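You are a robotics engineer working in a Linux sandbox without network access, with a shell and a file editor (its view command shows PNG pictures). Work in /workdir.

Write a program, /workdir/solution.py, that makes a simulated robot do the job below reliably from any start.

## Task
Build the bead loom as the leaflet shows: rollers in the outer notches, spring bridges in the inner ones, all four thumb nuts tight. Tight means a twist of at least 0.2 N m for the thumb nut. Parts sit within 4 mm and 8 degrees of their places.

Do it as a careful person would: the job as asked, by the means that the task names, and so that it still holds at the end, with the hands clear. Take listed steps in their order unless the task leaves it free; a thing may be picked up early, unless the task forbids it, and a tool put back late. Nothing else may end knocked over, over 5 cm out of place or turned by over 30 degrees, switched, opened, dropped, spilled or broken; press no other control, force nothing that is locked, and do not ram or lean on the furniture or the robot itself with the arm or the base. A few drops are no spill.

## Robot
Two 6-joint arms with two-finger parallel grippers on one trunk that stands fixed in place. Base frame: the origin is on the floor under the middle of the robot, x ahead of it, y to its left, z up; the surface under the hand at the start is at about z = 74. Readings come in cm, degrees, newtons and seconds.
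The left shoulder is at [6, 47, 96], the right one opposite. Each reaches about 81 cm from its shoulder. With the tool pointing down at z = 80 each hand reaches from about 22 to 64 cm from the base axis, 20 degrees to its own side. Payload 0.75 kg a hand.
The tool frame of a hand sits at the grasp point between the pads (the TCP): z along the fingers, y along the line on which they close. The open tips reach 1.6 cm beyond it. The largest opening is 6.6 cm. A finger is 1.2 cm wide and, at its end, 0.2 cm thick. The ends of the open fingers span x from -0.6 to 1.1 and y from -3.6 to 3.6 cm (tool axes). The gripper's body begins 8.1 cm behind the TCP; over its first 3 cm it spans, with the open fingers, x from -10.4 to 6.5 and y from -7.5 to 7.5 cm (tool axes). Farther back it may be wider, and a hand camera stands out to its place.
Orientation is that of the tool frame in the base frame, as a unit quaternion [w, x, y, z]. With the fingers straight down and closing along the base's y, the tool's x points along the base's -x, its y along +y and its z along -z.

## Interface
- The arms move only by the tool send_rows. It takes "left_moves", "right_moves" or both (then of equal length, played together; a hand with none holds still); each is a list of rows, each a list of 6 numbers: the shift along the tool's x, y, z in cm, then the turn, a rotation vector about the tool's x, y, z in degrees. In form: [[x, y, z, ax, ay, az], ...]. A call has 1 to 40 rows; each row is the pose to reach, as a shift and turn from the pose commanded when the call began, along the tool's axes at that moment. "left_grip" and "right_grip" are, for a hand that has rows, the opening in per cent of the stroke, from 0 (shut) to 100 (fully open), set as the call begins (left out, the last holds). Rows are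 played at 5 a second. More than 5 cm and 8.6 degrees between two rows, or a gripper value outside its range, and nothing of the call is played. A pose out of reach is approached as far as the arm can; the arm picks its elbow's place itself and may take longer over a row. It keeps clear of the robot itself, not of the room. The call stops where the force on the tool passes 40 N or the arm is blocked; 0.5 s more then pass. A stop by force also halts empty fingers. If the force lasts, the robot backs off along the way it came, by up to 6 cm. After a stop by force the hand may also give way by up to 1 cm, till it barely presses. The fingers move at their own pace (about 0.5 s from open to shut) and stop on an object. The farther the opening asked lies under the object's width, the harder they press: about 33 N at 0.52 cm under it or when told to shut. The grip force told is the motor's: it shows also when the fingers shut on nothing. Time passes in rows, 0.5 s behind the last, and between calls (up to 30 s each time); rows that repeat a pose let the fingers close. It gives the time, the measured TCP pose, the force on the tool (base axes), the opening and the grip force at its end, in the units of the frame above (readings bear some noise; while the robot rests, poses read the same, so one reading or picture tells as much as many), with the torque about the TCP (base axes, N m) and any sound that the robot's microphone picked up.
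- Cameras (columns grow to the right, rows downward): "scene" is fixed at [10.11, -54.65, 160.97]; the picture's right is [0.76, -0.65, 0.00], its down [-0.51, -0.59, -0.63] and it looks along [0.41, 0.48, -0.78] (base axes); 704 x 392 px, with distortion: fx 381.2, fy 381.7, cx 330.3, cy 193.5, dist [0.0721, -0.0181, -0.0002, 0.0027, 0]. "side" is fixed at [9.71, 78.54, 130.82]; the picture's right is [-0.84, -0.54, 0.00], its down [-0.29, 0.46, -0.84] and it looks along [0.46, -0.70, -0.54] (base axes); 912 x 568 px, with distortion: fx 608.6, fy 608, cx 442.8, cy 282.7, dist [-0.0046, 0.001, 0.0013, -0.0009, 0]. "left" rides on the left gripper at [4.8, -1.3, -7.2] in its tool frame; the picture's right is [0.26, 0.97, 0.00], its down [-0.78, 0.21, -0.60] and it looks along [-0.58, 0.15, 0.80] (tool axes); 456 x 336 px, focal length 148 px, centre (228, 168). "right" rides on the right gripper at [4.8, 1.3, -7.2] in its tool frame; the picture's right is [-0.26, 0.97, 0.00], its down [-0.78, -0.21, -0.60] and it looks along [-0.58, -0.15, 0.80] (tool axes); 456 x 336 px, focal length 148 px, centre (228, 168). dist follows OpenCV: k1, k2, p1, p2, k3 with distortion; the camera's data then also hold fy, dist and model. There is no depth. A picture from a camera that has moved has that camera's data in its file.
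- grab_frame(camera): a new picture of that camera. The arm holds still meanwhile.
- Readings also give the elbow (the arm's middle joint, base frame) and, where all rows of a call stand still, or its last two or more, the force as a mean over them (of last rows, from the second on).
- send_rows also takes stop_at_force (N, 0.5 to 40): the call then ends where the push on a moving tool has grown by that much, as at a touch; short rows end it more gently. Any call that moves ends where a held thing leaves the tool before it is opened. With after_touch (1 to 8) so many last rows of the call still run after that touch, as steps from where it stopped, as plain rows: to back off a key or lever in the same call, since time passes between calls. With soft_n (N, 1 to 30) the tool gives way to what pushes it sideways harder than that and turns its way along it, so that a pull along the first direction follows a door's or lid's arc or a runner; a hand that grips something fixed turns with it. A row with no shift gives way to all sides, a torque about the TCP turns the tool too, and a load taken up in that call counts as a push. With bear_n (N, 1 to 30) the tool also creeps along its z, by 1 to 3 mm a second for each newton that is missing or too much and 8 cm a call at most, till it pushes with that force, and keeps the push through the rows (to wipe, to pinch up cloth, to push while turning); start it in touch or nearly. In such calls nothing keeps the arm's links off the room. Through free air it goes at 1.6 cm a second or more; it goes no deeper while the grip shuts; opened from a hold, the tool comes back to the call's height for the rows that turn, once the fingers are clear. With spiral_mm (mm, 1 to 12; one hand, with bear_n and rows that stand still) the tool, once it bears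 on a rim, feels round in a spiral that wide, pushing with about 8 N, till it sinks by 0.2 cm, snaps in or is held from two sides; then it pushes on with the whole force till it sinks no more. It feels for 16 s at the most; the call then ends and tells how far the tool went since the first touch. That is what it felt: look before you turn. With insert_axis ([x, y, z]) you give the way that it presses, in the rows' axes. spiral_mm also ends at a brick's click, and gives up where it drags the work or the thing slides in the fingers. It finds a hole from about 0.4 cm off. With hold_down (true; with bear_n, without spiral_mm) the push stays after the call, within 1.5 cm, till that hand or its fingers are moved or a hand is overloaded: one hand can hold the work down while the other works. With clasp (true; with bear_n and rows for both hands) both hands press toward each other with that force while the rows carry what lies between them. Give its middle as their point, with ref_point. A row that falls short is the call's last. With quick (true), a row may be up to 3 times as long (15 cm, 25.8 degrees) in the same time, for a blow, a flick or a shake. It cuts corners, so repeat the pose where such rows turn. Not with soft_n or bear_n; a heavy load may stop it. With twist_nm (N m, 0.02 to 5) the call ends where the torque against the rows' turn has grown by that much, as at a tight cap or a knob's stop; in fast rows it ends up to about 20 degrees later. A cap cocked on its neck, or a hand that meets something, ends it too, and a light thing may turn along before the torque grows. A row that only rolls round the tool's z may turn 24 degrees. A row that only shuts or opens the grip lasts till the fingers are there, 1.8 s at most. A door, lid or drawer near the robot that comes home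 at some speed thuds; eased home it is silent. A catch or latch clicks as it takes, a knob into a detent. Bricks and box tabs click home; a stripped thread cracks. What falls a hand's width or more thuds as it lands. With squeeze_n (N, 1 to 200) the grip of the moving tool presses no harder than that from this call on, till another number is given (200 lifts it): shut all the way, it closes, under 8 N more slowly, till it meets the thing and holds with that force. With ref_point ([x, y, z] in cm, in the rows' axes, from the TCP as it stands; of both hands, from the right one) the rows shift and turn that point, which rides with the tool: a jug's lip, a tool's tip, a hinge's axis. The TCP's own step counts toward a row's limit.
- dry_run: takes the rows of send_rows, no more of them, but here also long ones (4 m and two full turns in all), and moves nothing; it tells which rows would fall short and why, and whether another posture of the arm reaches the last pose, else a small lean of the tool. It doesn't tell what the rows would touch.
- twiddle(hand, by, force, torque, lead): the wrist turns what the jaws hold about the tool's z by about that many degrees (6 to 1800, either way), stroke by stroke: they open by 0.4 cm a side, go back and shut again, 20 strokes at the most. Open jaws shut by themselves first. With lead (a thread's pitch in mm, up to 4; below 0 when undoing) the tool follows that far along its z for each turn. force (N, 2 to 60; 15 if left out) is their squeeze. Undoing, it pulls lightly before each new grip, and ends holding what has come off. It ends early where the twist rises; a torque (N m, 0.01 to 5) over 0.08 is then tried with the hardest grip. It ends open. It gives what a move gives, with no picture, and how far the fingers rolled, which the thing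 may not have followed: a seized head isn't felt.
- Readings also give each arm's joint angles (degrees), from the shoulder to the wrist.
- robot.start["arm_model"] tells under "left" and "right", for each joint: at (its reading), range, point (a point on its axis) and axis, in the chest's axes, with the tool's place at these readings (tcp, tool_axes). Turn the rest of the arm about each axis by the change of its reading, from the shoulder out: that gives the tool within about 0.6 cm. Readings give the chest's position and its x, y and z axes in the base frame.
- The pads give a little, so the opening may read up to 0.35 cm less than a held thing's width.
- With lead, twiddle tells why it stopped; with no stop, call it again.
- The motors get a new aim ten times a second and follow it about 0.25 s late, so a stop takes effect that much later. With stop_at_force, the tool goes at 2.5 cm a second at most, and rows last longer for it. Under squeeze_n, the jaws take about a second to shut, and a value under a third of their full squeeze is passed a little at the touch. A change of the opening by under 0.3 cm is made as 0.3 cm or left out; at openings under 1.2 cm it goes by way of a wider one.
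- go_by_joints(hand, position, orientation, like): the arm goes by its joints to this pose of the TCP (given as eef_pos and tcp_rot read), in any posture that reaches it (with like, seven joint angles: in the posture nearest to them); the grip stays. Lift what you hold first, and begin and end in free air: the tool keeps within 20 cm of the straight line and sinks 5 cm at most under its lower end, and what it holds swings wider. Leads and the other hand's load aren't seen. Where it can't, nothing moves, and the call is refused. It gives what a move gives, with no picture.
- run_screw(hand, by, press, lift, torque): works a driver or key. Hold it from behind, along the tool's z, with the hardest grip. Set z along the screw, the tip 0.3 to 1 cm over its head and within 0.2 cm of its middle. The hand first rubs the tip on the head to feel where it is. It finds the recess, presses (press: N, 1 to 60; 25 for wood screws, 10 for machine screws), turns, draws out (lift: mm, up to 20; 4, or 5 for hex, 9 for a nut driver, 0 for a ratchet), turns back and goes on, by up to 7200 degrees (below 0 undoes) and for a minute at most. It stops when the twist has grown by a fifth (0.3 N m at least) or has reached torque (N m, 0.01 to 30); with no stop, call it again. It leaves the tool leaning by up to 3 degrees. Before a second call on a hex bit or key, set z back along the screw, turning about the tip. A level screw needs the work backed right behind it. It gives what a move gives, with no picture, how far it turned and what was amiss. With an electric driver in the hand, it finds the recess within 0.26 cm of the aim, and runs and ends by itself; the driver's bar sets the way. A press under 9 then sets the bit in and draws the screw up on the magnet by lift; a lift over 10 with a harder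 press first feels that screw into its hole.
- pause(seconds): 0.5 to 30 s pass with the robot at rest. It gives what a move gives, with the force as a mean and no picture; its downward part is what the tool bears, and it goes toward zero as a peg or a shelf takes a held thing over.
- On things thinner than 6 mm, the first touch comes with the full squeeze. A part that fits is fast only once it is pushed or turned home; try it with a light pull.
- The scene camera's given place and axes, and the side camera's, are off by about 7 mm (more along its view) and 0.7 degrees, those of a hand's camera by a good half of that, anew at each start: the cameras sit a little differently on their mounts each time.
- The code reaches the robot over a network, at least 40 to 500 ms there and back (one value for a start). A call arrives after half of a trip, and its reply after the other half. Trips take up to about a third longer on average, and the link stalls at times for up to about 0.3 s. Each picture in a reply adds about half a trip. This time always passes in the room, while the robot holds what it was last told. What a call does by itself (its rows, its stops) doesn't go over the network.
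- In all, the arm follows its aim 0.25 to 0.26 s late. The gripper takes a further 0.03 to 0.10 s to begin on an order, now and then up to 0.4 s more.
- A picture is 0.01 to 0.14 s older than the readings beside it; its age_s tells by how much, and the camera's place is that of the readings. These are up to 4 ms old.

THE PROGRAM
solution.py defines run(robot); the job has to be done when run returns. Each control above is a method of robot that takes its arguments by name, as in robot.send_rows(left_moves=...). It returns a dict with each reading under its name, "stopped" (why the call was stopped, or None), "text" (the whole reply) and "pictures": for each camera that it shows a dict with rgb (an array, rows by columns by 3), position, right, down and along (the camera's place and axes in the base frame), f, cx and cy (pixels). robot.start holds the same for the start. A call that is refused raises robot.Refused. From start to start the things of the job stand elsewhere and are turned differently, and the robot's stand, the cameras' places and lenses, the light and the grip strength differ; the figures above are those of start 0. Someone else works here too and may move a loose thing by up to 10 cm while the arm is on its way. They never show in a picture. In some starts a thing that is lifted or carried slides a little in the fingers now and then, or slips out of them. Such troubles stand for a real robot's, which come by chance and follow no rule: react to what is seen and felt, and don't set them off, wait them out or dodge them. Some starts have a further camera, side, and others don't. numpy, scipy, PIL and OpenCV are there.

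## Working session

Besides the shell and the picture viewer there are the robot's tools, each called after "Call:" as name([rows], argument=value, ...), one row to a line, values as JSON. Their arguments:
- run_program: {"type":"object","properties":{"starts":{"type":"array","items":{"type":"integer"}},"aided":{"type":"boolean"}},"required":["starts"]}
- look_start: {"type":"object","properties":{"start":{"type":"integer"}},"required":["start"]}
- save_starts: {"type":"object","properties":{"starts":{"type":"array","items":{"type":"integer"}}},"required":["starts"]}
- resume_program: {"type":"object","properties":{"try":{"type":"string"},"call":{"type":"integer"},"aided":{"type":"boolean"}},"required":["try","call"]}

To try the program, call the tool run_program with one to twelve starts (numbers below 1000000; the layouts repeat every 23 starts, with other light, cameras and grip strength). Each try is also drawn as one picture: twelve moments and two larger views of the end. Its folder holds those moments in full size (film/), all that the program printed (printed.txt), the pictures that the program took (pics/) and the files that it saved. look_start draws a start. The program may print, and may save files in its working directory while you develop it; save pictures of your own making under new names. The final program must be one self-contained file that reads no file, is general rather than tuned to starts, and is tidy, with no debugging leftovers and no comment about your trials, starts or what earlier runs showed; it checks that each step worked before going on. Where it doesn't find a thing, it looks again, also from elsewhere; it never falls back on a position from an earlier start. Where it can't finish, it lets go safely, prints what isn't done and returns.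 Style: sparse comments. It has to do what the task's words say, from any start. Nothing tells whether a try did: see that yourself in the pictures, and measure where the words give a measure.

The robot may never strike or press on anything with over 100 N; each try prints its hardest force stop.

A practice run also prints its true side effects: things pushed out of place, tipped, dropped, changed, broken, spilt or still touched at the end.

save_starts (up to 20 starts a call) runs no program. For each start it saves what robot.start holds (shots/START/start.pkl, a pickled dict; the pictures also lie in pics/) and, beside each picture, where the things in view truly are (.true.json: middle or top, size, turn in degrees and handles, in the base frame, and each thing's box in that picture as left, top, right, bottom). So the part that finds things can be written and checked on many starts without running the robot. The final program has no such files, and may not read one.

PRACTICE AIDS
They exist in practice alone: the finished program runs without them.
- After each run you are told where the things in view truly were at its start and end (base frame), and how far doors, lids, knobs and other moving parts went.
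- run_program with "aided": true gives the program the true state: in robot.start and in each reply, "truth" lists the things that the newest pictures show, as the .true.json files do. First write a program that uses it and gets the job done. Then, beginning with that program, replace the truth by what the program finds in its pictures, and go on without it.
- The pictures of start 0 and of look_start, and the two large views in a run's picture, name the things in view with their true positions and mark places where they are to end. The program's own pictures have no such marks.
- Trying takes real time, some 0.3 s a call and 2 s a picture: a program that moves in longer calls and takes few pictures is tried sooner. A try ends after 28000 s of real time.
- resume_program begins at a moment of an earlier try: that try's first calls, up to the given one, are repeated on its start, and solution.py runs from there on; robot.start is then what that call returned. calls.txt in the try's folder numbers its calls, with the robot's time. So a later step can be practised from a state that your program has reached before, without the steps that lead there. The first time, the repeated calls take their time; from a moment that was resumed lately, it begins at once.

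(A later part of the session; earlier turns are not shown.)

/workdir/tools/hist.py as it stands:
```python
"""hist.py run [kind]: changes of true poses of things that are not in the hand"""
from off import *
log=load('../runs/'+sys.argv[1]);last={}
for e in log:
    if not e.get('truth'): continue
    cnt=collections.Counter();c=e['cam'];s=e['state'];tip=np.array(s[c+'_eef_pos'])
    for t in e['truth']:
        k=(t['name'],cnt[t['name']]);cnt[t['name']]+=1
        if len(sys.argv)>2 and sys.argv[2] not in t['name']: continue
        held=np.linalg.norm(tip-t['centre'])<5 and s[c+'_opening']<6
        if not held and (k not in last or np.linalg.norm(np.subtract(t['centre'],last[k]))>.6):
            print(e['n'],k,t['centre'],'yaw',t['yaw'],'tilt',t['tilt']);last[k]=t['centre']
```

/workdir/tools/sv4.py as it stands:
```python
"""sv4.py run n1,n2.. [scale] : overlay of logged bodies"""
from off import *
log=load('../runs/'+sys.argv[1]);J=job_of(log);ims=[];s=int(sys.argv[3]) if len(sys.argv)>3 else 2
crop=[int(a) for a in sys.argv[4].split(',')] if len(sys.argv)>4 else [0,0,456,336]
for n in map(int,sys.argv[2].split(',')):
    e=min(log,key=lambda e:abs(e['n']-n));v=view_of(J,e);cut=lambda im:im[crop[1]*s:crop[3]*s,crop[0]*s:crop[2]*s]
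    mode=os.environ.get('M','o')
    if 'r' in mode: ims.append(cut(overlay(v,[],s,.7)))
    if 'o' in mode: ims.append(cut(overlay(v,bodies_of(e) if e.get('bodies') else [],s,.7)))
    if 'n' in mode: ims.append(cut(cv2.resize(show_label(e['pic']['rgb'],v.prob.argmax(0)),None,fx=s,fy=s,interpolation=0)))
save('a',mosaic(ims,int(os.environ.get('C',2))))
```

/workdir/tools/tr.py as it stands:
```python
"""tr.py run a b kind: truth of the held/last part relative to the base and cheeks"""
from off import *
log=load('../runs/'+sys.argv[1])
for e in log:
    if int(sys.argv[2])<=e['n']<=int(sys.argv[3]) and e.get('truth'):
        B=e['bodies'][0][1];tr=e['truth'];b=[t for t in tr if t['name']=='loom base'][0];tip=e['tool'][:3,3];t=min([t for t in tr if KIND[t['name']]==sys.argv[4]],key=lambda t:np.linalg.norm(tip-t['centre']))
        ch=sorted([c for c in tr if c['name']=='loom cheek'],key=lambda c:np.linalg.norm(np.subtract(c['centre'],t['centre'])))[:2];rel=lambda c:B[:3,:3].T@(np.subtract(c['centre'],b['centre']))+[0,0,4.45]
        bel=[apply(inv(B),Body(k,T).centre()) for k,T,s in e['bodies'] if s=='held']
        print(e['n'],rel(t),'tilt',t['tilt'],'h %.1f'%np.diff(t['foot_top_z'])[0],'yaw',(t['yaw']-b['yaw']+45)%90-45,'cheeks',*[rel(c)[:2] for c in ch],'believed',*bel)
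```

View /workdir/view/a.png

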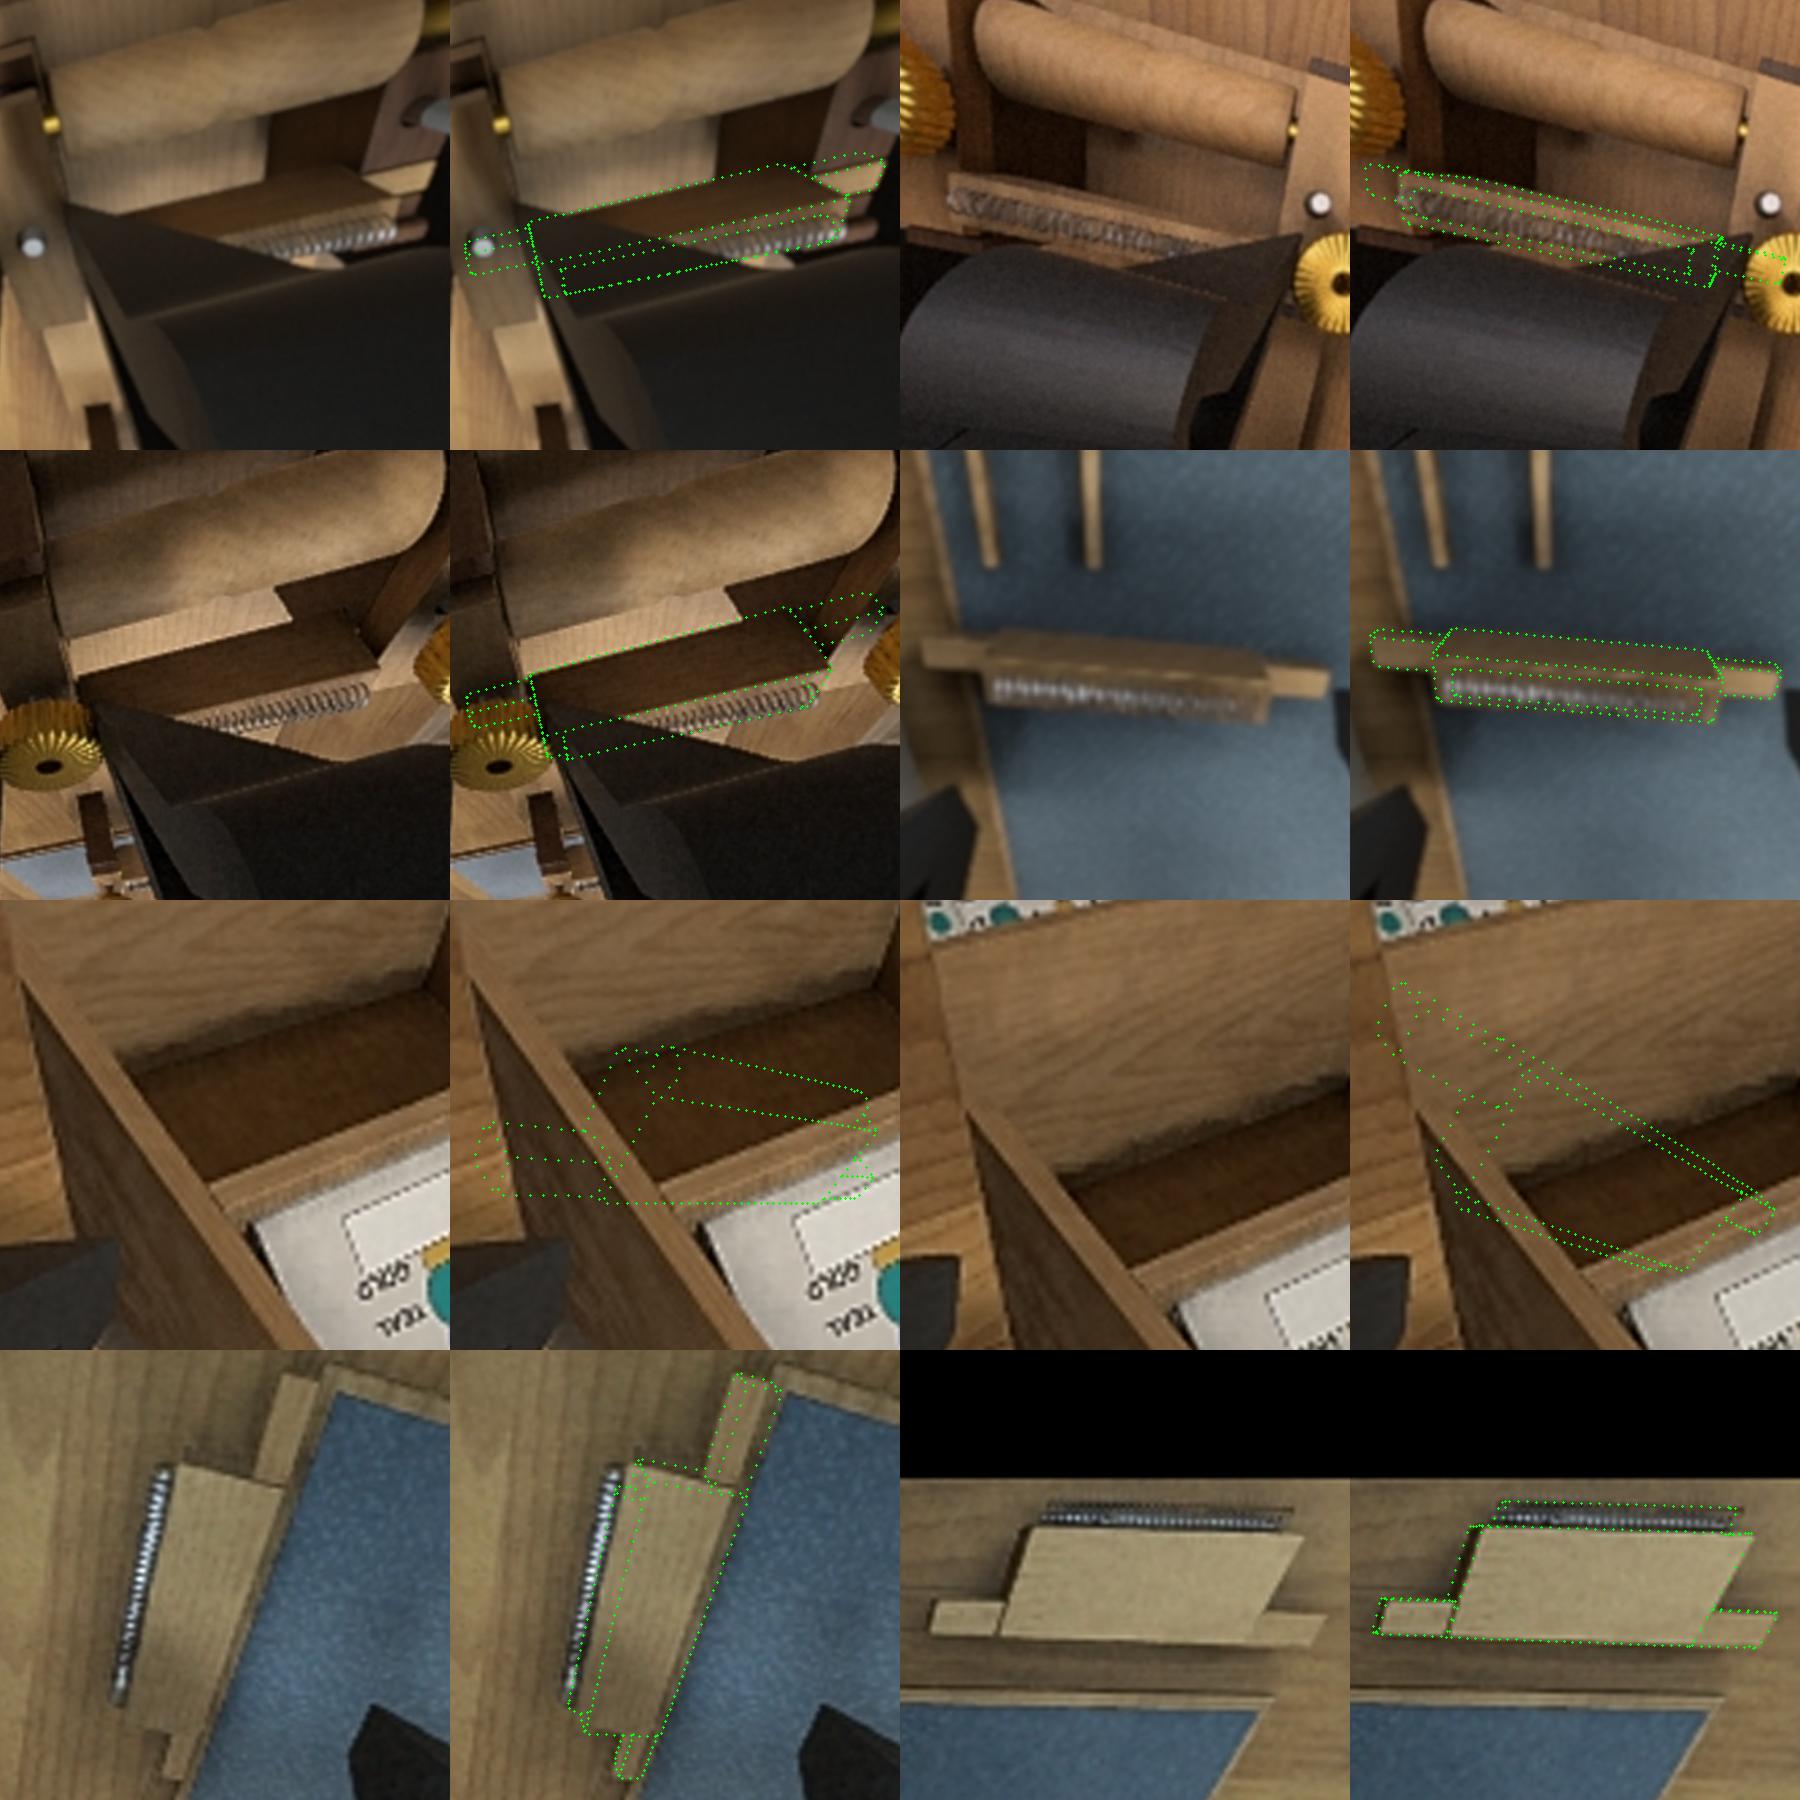

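```bash
cd /workdir; c(){ sed -n "$2p" runs/017_start$1/dev.txt | sed 's/  */ /g; s/0\././g' | cut -c1-130; echo; }; c 75 42,77; c 75 152,154; c 75 157,177; c 79 3,9; c 79 68,77
```

```text
[200 412s] take left cheek tilt 17 cost 17.907440328679446 w 4.97 q [-12. -11. 24. -1. 64. 84.]
[205 421s] closed at 5.07 for 4.97
[207 422s] held [ .03 .02 .1 2.54 2. -1.85] support [ 74. 128.] fill .91 open 5.07
[207 422s] HANDOVER [42. . 91.] q [-44. -42. 54. -29. 57. 119.] [ 34. -51. 88. 86. 48. 144.] gap .3
[221 456s] held [ .07 -.08 -.06 2.32 -.13 .35] support [151. 224.] fill .91 open 1.69
[223 461s] misfit [-.1 -.01 8.95 -.86 .31 .47] F [-3.8, -4.9, -.6]
[225 464s] held [-.03 .04 -.31 -.06 -2.32 -.26] support [174. 235.] fill .92 open 1.69
[228 468s] misfit [ .09 .18 7.3 -.13 .39 -.29] F [.0, -1.0, 4.7]
[229 470s] misfit [ .1 .16 6.68 -.15 .29 -.08] F [.5, -1.2, 1.7]
[231 477s] misfit [-.7 .76 3.65 1.68 3.03 -.22] F [-8.2, -12.9, 26.7]
[232 482s] misfit [-.37 .17 .27 .1 .85 -.7 ] F [2.0, 3.0, 1.6]
[234 484s] held [ .31 . -1.65 -1.37 .82 .77] support [136. 228.] fill .71 open 1.68
[234 484s] base True [.55 .25] support 56 133
[234 484s] misfit [ .25 .2 1.69 1. 1.51 -1.6 ] F [1.7, 2.6, .0]
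[241 492s] misfit [ .04 .09 .26 . .3 -.32] F [-4.2, -5.4, 7.0]
[242 494s] misfit [ .03 .15 .28 .03 .4 -.57] F [-5.1, -7.2, 11.8]
[244 496s] misfit [ .02 .02 .28 .31 .52 -.29] F [1.5, 2.0, -.7]
[246 498s] held [. . . . . .] support [114. 233.] fill .76 open 1.68
[248 501s] misfit [-.06 -.08 .42 .44 .29 .35] F [.5, -1.1, 1.5]
[249 503s] misfit [-.09 -.03 .38 .82 .52 .66] F [-2.4, -4.8, 4.8]
[251 506s] held [. . . . . .] support [113. 234.] fill .75 open 1.68
[251 506s] misfit [-.07 .05 .22 -.06 .23 .2 ] F [-1.4, -1.2, -.1]
[253 508s] held [ .04 -.07 -.04 1.23 1.91 1.06] support [128. 23.] fill .71 open 1.68
[258 514s] misfit [-.05 -.01 .82 .19 .44 .24] F [-2.4, -3.5, 6.0]
[259 516s] misfit [-.05 .01 .45 .39 .42 .33] F [-3.3, -3.0, 4.8]
[261 518s] held [-.05 .11 -.03 -.53 -.51 -1.15] support [143. 233.] fill .79 open 1.69
[261 518s] misfit [-.01 .12 .29 1.43 -.77 1.11] F [-.3, 1.9, .7]
[261 518s] TROUBLE the cheek does not go into its seat
[262 521s] set_down [36.5 -2.5 75.95] [. . 1.] tilt 30
[264 525s] held [ .02 -. -.12 .48 -.51 -.02] support [147. 235.] fill .83 open 1.69
[312 610s] survey 15 base [ 36.54 -6.89 -77.78] stretch 55.3 front 29.0 [[36.9, -7.1, -78.0]] [ .2 .7 -.9 -.1 2.3 2.2] [-1. .5 -.9
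[312 610s] checkpoint
[316 645s] inspect cheek [36.6 -2.4 78.71] up [-.02 -.01 1. ] moved [.16 1.04] fix [-.03 .07 .05 -.14 -.2 .01]
[316 645s] take left cheek tilt 1 cost 0 w 1.8 q [-58. -18. 28. -1. 81. -28.]
[321 652s] TROUBLE the fingers do not get down
[367 735s] survey 16 base [ 36.34 -6.83 -77.72] stretch 55.1 front 29.0 [[36.9, -7.1, -78.0]] [ .3 .3 . -.2 1.7 2.3] [-.8 .2 -.3 3

[559 1063s] take left bar tilt 2 cost 6 w 1.8 q [-31. -19. 38. . 7. 59.]
[565 1070s] closed at 2.7 for 1.8
[565 1070s] TROUBLE the fingers did not close on the bar

[610 1146s] checkpoint
[614 1172s] inspect bar [ 52.19 -3.61 75.25] up [ .01 -.02 1. ] moved [ .08 179.89] fix [-.06 .02 -.18 .22 .09 -.02]
[614 1172s] take right bar tilt 2 cost 6 w 1.8 q [ 2. -37. 74. . 52. -7.]
[620 1178s] held [ .03 -.01 .06 .8 .58 .64] support [ 68. 104.] fill .82 open 1.74
[622 1183s] misfit [ .03 .12 4.22 .27 -.09 -.86] F [-.8, -.5, 1.8]
[626 1189s] misfit [-.04 .06 2. .01 -.06 .14] F [.4, .6, 1.6]
[628 1192s] misfit [ .01 .14 1.17 -.03 -.18 -5.54] F [-.7, -.4, 2.5]
[630 1195s] misfit [-.02 .12 .38 .05 .06 3.13] F [-1.0, -.4, 7.3]
[631 1197s] misfit [-.02 .16 .36 .21 .03 2.96] F [-3.1, -3.5, 15.6]
[632 1199s] misfit [-.01 .16 .35 .23 .03 .25] F [-3.1, -3.7, 16.2]
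[633 1199s] misfit [-.03 .11 .37 .19 -.02 .05] F [-3.1, -3.7, 16.2]
[635 1201s] misfit [-.03 .02 .72 -.25 -.04 -.14] F [.2, .7, -2.8]
[637 1204s] misfit [-. .1 .34 .08 -.08 3. ] F [-.6, -.3, 3.6]
[638 1206s] misfit [-. .14 .33 .18 -.01 .29] F [-3.2, -2.7, 16.3]
[639 1206s] misfit [-.03 .11 .37 .22 -.14 .38] F [-3.2, -2.7, 16.3]
[641 1208s] misfit [-.03 .09 .81 -.03 -.13 .19] F [1.2, .7, -2.5]
[643 1211s] misfit [-.04 .12 .44 .08 .11 3.27] F [-2.6, -1.6, 4.3]
[644 1213s] misfit [-.01 .15 .36 .24 .09 3.25] F [-3.7, -3.0, 11.3]
[645 1214s] misfit [-.01 .15 .37 .26 .08 .55] F [-3.2, -2.6, 13.1]
[646 1214s] misfit [-.03 .11 .36 .23 -.01 .49] F [-3.2, -2.6, 13.1]
[648 1216s] TROUBLE the bar does not sit down

[103 196s] survey 16 base [37.3 2.18 9.04] stretch 54.2 front 2.0 [[37.2, 2.0, -91.0]] [ .6 . .2 -.3 .7 2. ] [ .4 .1 -.3 -.2 -1.5 
[103 196s] checkpoint
[108 226s] inspect cheek [ 56.66 -33.95 77.36] up [-. -.01 1. ] moved [.11 .56] fix [-.11 .06 -.11 -.14 -.04 .07]
[108 226s] take right cheek tilt 1 cost 0 w 1.8 q [ 14. -33. 59. 1. 64. -36.]
[114 234s] held [-.08 .04 2.56 .69 .37 .59] support [115. 142.] fill .93 open 1.82
[115 235s] > send_rows {} | stopped in row 1 (right hand): the held thing left the tool; the commanded pose is now the measured on
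[115 235s] TROUBLE the cheek has slipped out

[304 578s] misfit [-.04 -.21 .99 -.39 -.16 .05] F [-9.2, -16.0, 17.5]
[306 581s] held [-.04 . .02 .08 -1.35 -.05] support [193. 23.] fill .89 open 1.69
[306 581s] misfit [-.09 -.12 1.14 -1.25 .36 .07] F [-6.8, -9.3, 1.6]
[313 589s] misfit [ .09 -.35 1.35 -.3 -.54 -.3 ] F [-1.0, -17.0, 25.2]
[314 591s] misfit [ .1 -.38 1.39 -.3 -.69 -.3 ] F [-12.2, -2.8, 27.9]
[316 594s] held [-.06 -.01 .11 .1 -1.71 -.2 ] support [189. 226.] fill .89 open 1.69
[316 594s] misfit [-.1 -.12 1.24 -.66 .65 .4 ] F [-1.3, -17.6, 21.3]
[323 601s] > send_rows {} | stops so far: 1, the hardest at 49 N / stopped in row 7 (right hand): the force on the tool passed its
[323 601s] TROUBLE the hand was stopped: stopped in row 7 (right hand): the force on the tool passed its limit at 49 N (the readin
[324 604s] set_down [38. .5 75.95] [. . 1.] tilt 44
```

```bash
cd /workdir/tools; cat tb.py; python3 tr.py 017_start75 620 650 bar; python3 hist.py 017_start75 cheek | tail -9;  python3 hist.py 017_start75 bar | sed -n 5,9p; python3 tr.py 017_start79 280 330 cheek; sed -n 55,68p ../runs/017_start79/dev.txt | sed 's/  */ /g' | cut -c1-120;  sed -n 150,152p ../runs/017_start75/dev.txt; M=o C=3 python3 sv4.py 017_start75 316,559,641 2 70,0,390,250; cp ../view/a.png ../view/b.png;  M=o C=3 python3 sv4.py 017_start79 296,306,316 2 70,0,390,250; python3 -c "
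import cv2,numpy as np
cv2.imwrite('../view/a.png',np.vstack([cv2.imread('../view/b.png'),cv2.imread('../view/a.png')]))"
```

```text
"""tb.py run a b: truth of base + nuts at pictures"""
from off import *
log=load('../runs/'+sys.argv[1])
for e in log:
    if int(sys.argv[2])<=e['n']<=int(sys.argv[3]) and e.get('truth'):
        tr=e['truth'];b=[t for t in tr if t['name']=='loom base']
        c=e['cam'];s=e['state']
        print(e['n'],c,s[c+'_eef_pos'],s[c+'_opening'],'F',s[c+'_wrist_force'],[(t['centre'],t['yaw'],t['tilt']) for t in b],[(t['centre'],t['tilt']) for t in tr if t['name']==(sys.argv[4] if len(sys.argv)>4 else 'thumb nut')])
620 [26.43 10.24  4.25] tilt 0 h 1.1 yaw -13.0 cheeks [9.9  4.89] [ 9.95 -4.72] believed [26.65 10.36  4.07]
622 [ 9.95  4.92 11.35] tilt 2 h 1.2 yaw -1.0 cheeks [9.93 4.82] [ 9.92 -4.79] believed [10.03  4.92 11.24]
624 [9.91 4.73 9.95] tilt 2 h 1.2 yaw 0.0 cheeks [9.93 4.83] [ 9.92 -4.78] believed [9.99 4.78 9.89]
633 [9.97 4.89 7.35] tilt 1 h 1.1 yaw 0.0 cheeks [9.95 4.79] [ 9.9  -4.82] believed [9.97 4.91 7.39]
635 [9.95 4.79 7.85] tilt 1 h 1.2 yaw 0.0 cheeks [9.95 4.79] [ 9.9  -4.82] believed [9.97 4.82 7.74]
639 [9.96 4.9  7.45] tilt 1 h 1.1 yaw 1.0 cheeks [9.94 4.81] [ 9.91 -4.8 ] believed [9.97 4.91 7.39]
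641 [9.97 4.89 7.95] tilt 1 h 1.2 yaw 1.0 cheeks [9.95 4.79] [ 9.9  -4.82] believed [9.97 4.89 7.83]
646 [9.86 4.8  7.45] tilt 0 h 1.1 yaw 1.0 cheeks [9.96 4.78] [ 9.89 -4.83] believed [9.97 4.91 7.38]
648 [9.86 4.79 7.65] tilt 1 h 1.2 yaw 1.0 cheeks [9.96 4.77] [ 9.89 -4.84] believed [9.97 4.9  7.56]
1143 ('loom cheek', 2) [33.3, -16.2, 78.2] yaw 100.0 tilt 0
1160 ('loom cheek', 3) [42.5, -15.0, 78.2] yaw -81.0 tilt 0
1168 ('loom cheek', 1) [39.1, 4.5, 78.2] yaw -81.0 tilt 0
1168 ('loom cheek', 2) [32.8, -16.7, 78.2] yaw 99.0 tilt 0
1177 ('loom cheek', 0) [29.6, 2.9, 78.2] yaw -81.0 tilt 0
1185 ('loom cheek', 3) [42.1, -15.5, 78.2] yaw -81.0 tilt 0
1195 ('loom cheek', 2) [32.2, -17.0, 78.2] yaw 98.0 tilt 0
1250 ('loom cheek', 1) [38.9, 3.9, 78.2] yaw -82.0 tilt 0
1267 ('loom cheek', 2) [32.7, -17.4, 78.2] yaw 99.0 tilt 0
552 ('clamp bar', 1) [30.1, 1.7, 81.0] yaw 102.0 tilt 0
570 ('clamp bar', 0) [62.9, 15.6, 75.3] yaw -92.0 tilt 0
659 ('clamp bar', 3) [58.0, -40.2, 75.3] yaw 180.0 tilt 0
729 ('clamp bar', 3) [34.3, -17.9, 81.0] yaw -78.0 tilt 0
763 ('clamp bar', 2) [43.8, -15.8, 81.0] yaw -77.0 tilt 0
289 [ 9.9  -4.9   4.35] tilt 1 h 5.6 yaw 0.0 cheeks [ 9.9 -4.9] [10.   4.7] believed [ 9.84 -4.92  4.53]
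291 [10.   -4.99  4.55] tilt 1 h 5.7 yaw 0.0 cheeks [10.   -4.99] [10.    4.61] believed [ 9.79 -4.91  4.77]
296 [ 9.89 -5.13  5.05] tilt 1 h 5.6 yaw -1.0 cheeks [ 9.89 -5.13] [10.01  4.57] believed [ 9.91 -4.94  5.09]
298 [ 9.9  -5.1   5.25] tilt 1 h 5.7 yaw 0.0 cheeks [ 9.9 -5.1] [10.   4.6] believed [ 9.94 -4.92  5.22]
306 [ 9.83 -4.94  5.35] tilt 2 h 5.7 yaw 0.0 cheeks [ 9.83 -4.94] [9.97 4.66] believed [ 9.91 -4.92  5.39]
308 [ 9.93 -5.04  5.45] tilt 2 h 5.7 yaw 0.0 cheeks [ 9.93 -5.04] [9.97 4.66] believed [ 9.91 -4.94  5.5 ]
316 [ 9.89 -4.93  5.55] tilt 1 h 5.6 yaw 1.0 cheeks [ 9.89 -4.93] [10.02  4.67] believed [ 9.9  -4.92  5.49]
318 [ 9.89 -5.02  5.55] tilt 1 h 5.5 yaw 1.0 cheeks [ 9.89 -5.02] [10.02  4.68] believed [ 9.9  -4.92  5.56]
326 [-3.49 -0.21  7.75] tilt 2 h 5.6 yaw 1.0 cheeks [-3.49 -0.21] [-9.96 -4.71] believed [-3.51 -0.27  7.67]
[284 549s] misfit [ 0.02 -0.02 6.72 -0.01 -0.07 0.04] F [-0.2, -0.3, 0.8]
[286 554s] misfit [ 0.16 -0.09 0.41 -0.22 -0.35 -0.01] F [1.5, -0.1, 0.9]
[287 556s] misfit [ 0.14 -0.08 0.05 -0.21 -0.32 -0.09] F [1.6, 1.7, 1.7]
[288 557s] misfit [ 0.14 -0.08 0.05 -0.21 -0.32 -0.09] F [1.8, 2.0, 1.9]
[289 557s] held [-0.06 0.09 -0.36 0.61 -7.45 -0.72] support [185. 231.] fill 0.89 open 1.67
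[289 557s] misfit [-0.16 -0.12 0.28 0.37 7.11 1.11] F [1.8, 2.0, 1.9]
[291 559s] held [ 0.01 0. -0.12 0.62 -1.04 0.2 ] support [189. 229.] fill 0.88 open 1.67
[291 559s] misfit [-0.21 -0.11 0.52 1.35 8.5 1.44] F [0.8, 2.6, 0.1]
[293 563s] misfit [-0.14 -0.26 1.17 -0.91 -0.16 0.33] F [-6.5, -11.2, 10.1]
[294 566s] misfit [-0.06 -0.33 1.19 -0.86 -0.31 0.18] F [-7.7, -13.9, 15.6]
[296 568s] held [-0.21 -0.09 0.51 0.08 -1.41 1.67] support [194. 235.] fill 0.92 open 1.69
[296 568s] misfit [-0.09 -0.14 0.84 -0.39 0.51 -1.07] F [-7.1, -10.0, 7.5]
[303 576s] misfit [-0.08 -0.15 0.97 -0.42 0.01 0.13] F [-4.5, -10.4, 16.9]
[304 578s] misfit [-0.04 -0.21 0.99 -0.39 -0.16 0.05] F [-9.2, -16.0, 17.5]
[554 1053s] checkpoint
[559 1063s] inspect bar [55.71 17.54 75.28] up [0.01 0.03 1.  ] moved [0.17 1.23] fix [-0.03 -0.16 -0.07 -0.22 -0.24  0.1 ]
[559 1063s] take left bar tilt 2 cost 6 w 1.8 q [-31. -19.  38.   0.  70.  59.]
```

View /workdir/view/a.png

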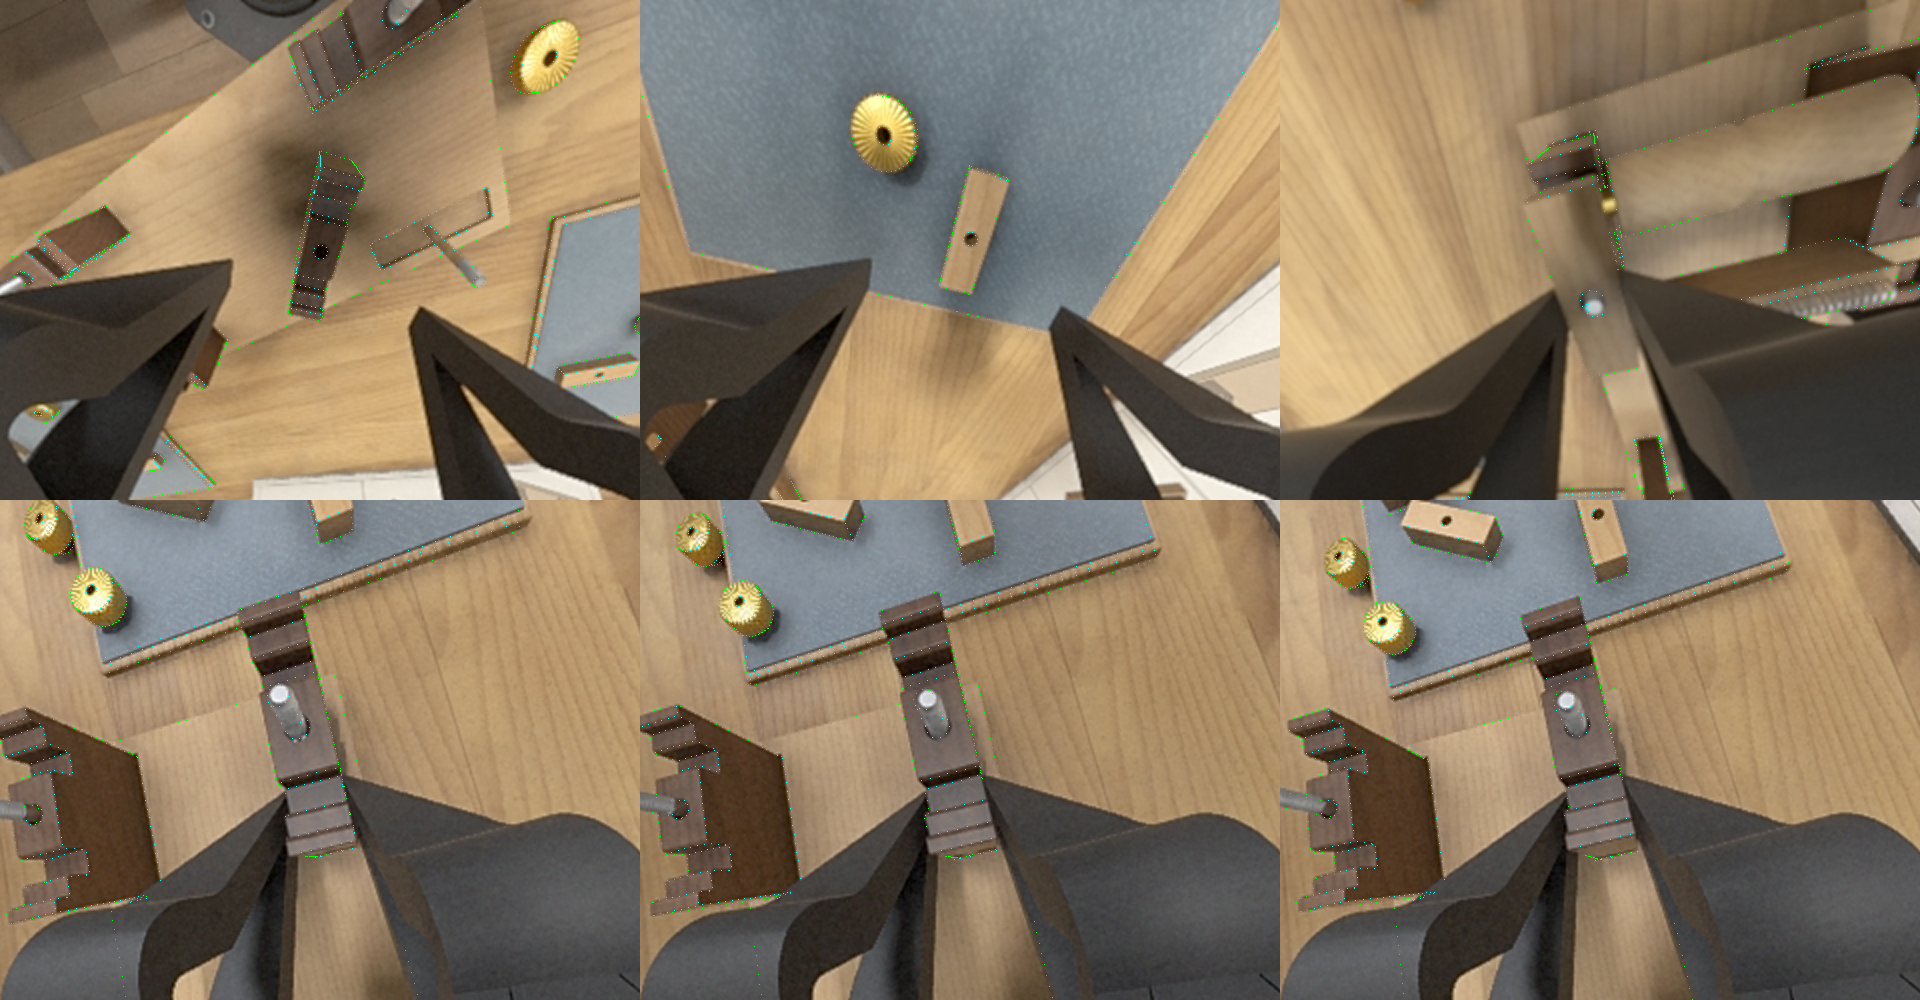

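```bash
cd /workdir; pgrep -af train.py; tail -5 nets/n3.log; ls -la nets; wc -l src/*.py
```

```text
21000 5442s loss 0.520 [0.9  0.95 0.95 0.94 0.9  0.87 0.81 0.68 0.79 0.88 0.95]
22000 5697s loss 0.508 [0.9  0.96 0.95 0.93 0.93 0.83 0.79 0.72 0.8  0.88 0.95]
23000 5939s loss 0.489 [0.9  0.95 0.95 0.93 0.92 0.85 0.78 0.69 0.76 0.87 0.96]
24000 6175s loss 0.506 [0.92 0.96 0.95 0.93 0.94 0.87 0.74 0.7  0.81 0.86 0.96]
25000 6433s loss 0.476 [0.91 0.96 0.95 0.94 0.93 0.8  0.8  0.72 0.8  0.87 0.95]
total 2200
drwxr-xr-x  2 agent agent   4096 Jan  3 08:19 .
drwxr-xr-x 15 agent agent   4096 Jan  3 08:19 ..
-rw-r--r--  1 agent agent 494470 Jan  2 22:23 n1.pkl
-rw-r--r--  1 agent agent 103030 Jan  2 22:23 n1.pkl.txt
-rw-r--r--  1 agent agent   1018 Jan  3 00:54 n2.log
-rw-r--r--  1 agent agent 494470 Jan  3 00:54 n2.pkl
-rw-r--r--  1 agent agent 102954 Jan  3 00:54 n2.pkl.txt
-rw-r--r--  1 agent agent   2062 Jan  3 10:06 n3.log
-rw-r--r--  1 agent agent 925211 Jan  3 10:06 n3.pkl
-rw-r--r--  1 agent agent 102954 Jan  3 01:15 net.txt
   82 src/a_math.py
  122 src/b_shapes.py
   78 src/c_arm.py
   56 src/d_net.py
  319 src/e_fit.py
  265 src/f_scene.py
  249 src/g_plan.py
  162 src/h_motion.py
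  225 src/i_job.py
  249 src/j_build.py
  105 src/k_seat.py
   67 src/l_nut.py
   92 src/m_run.py
 2071 total
```

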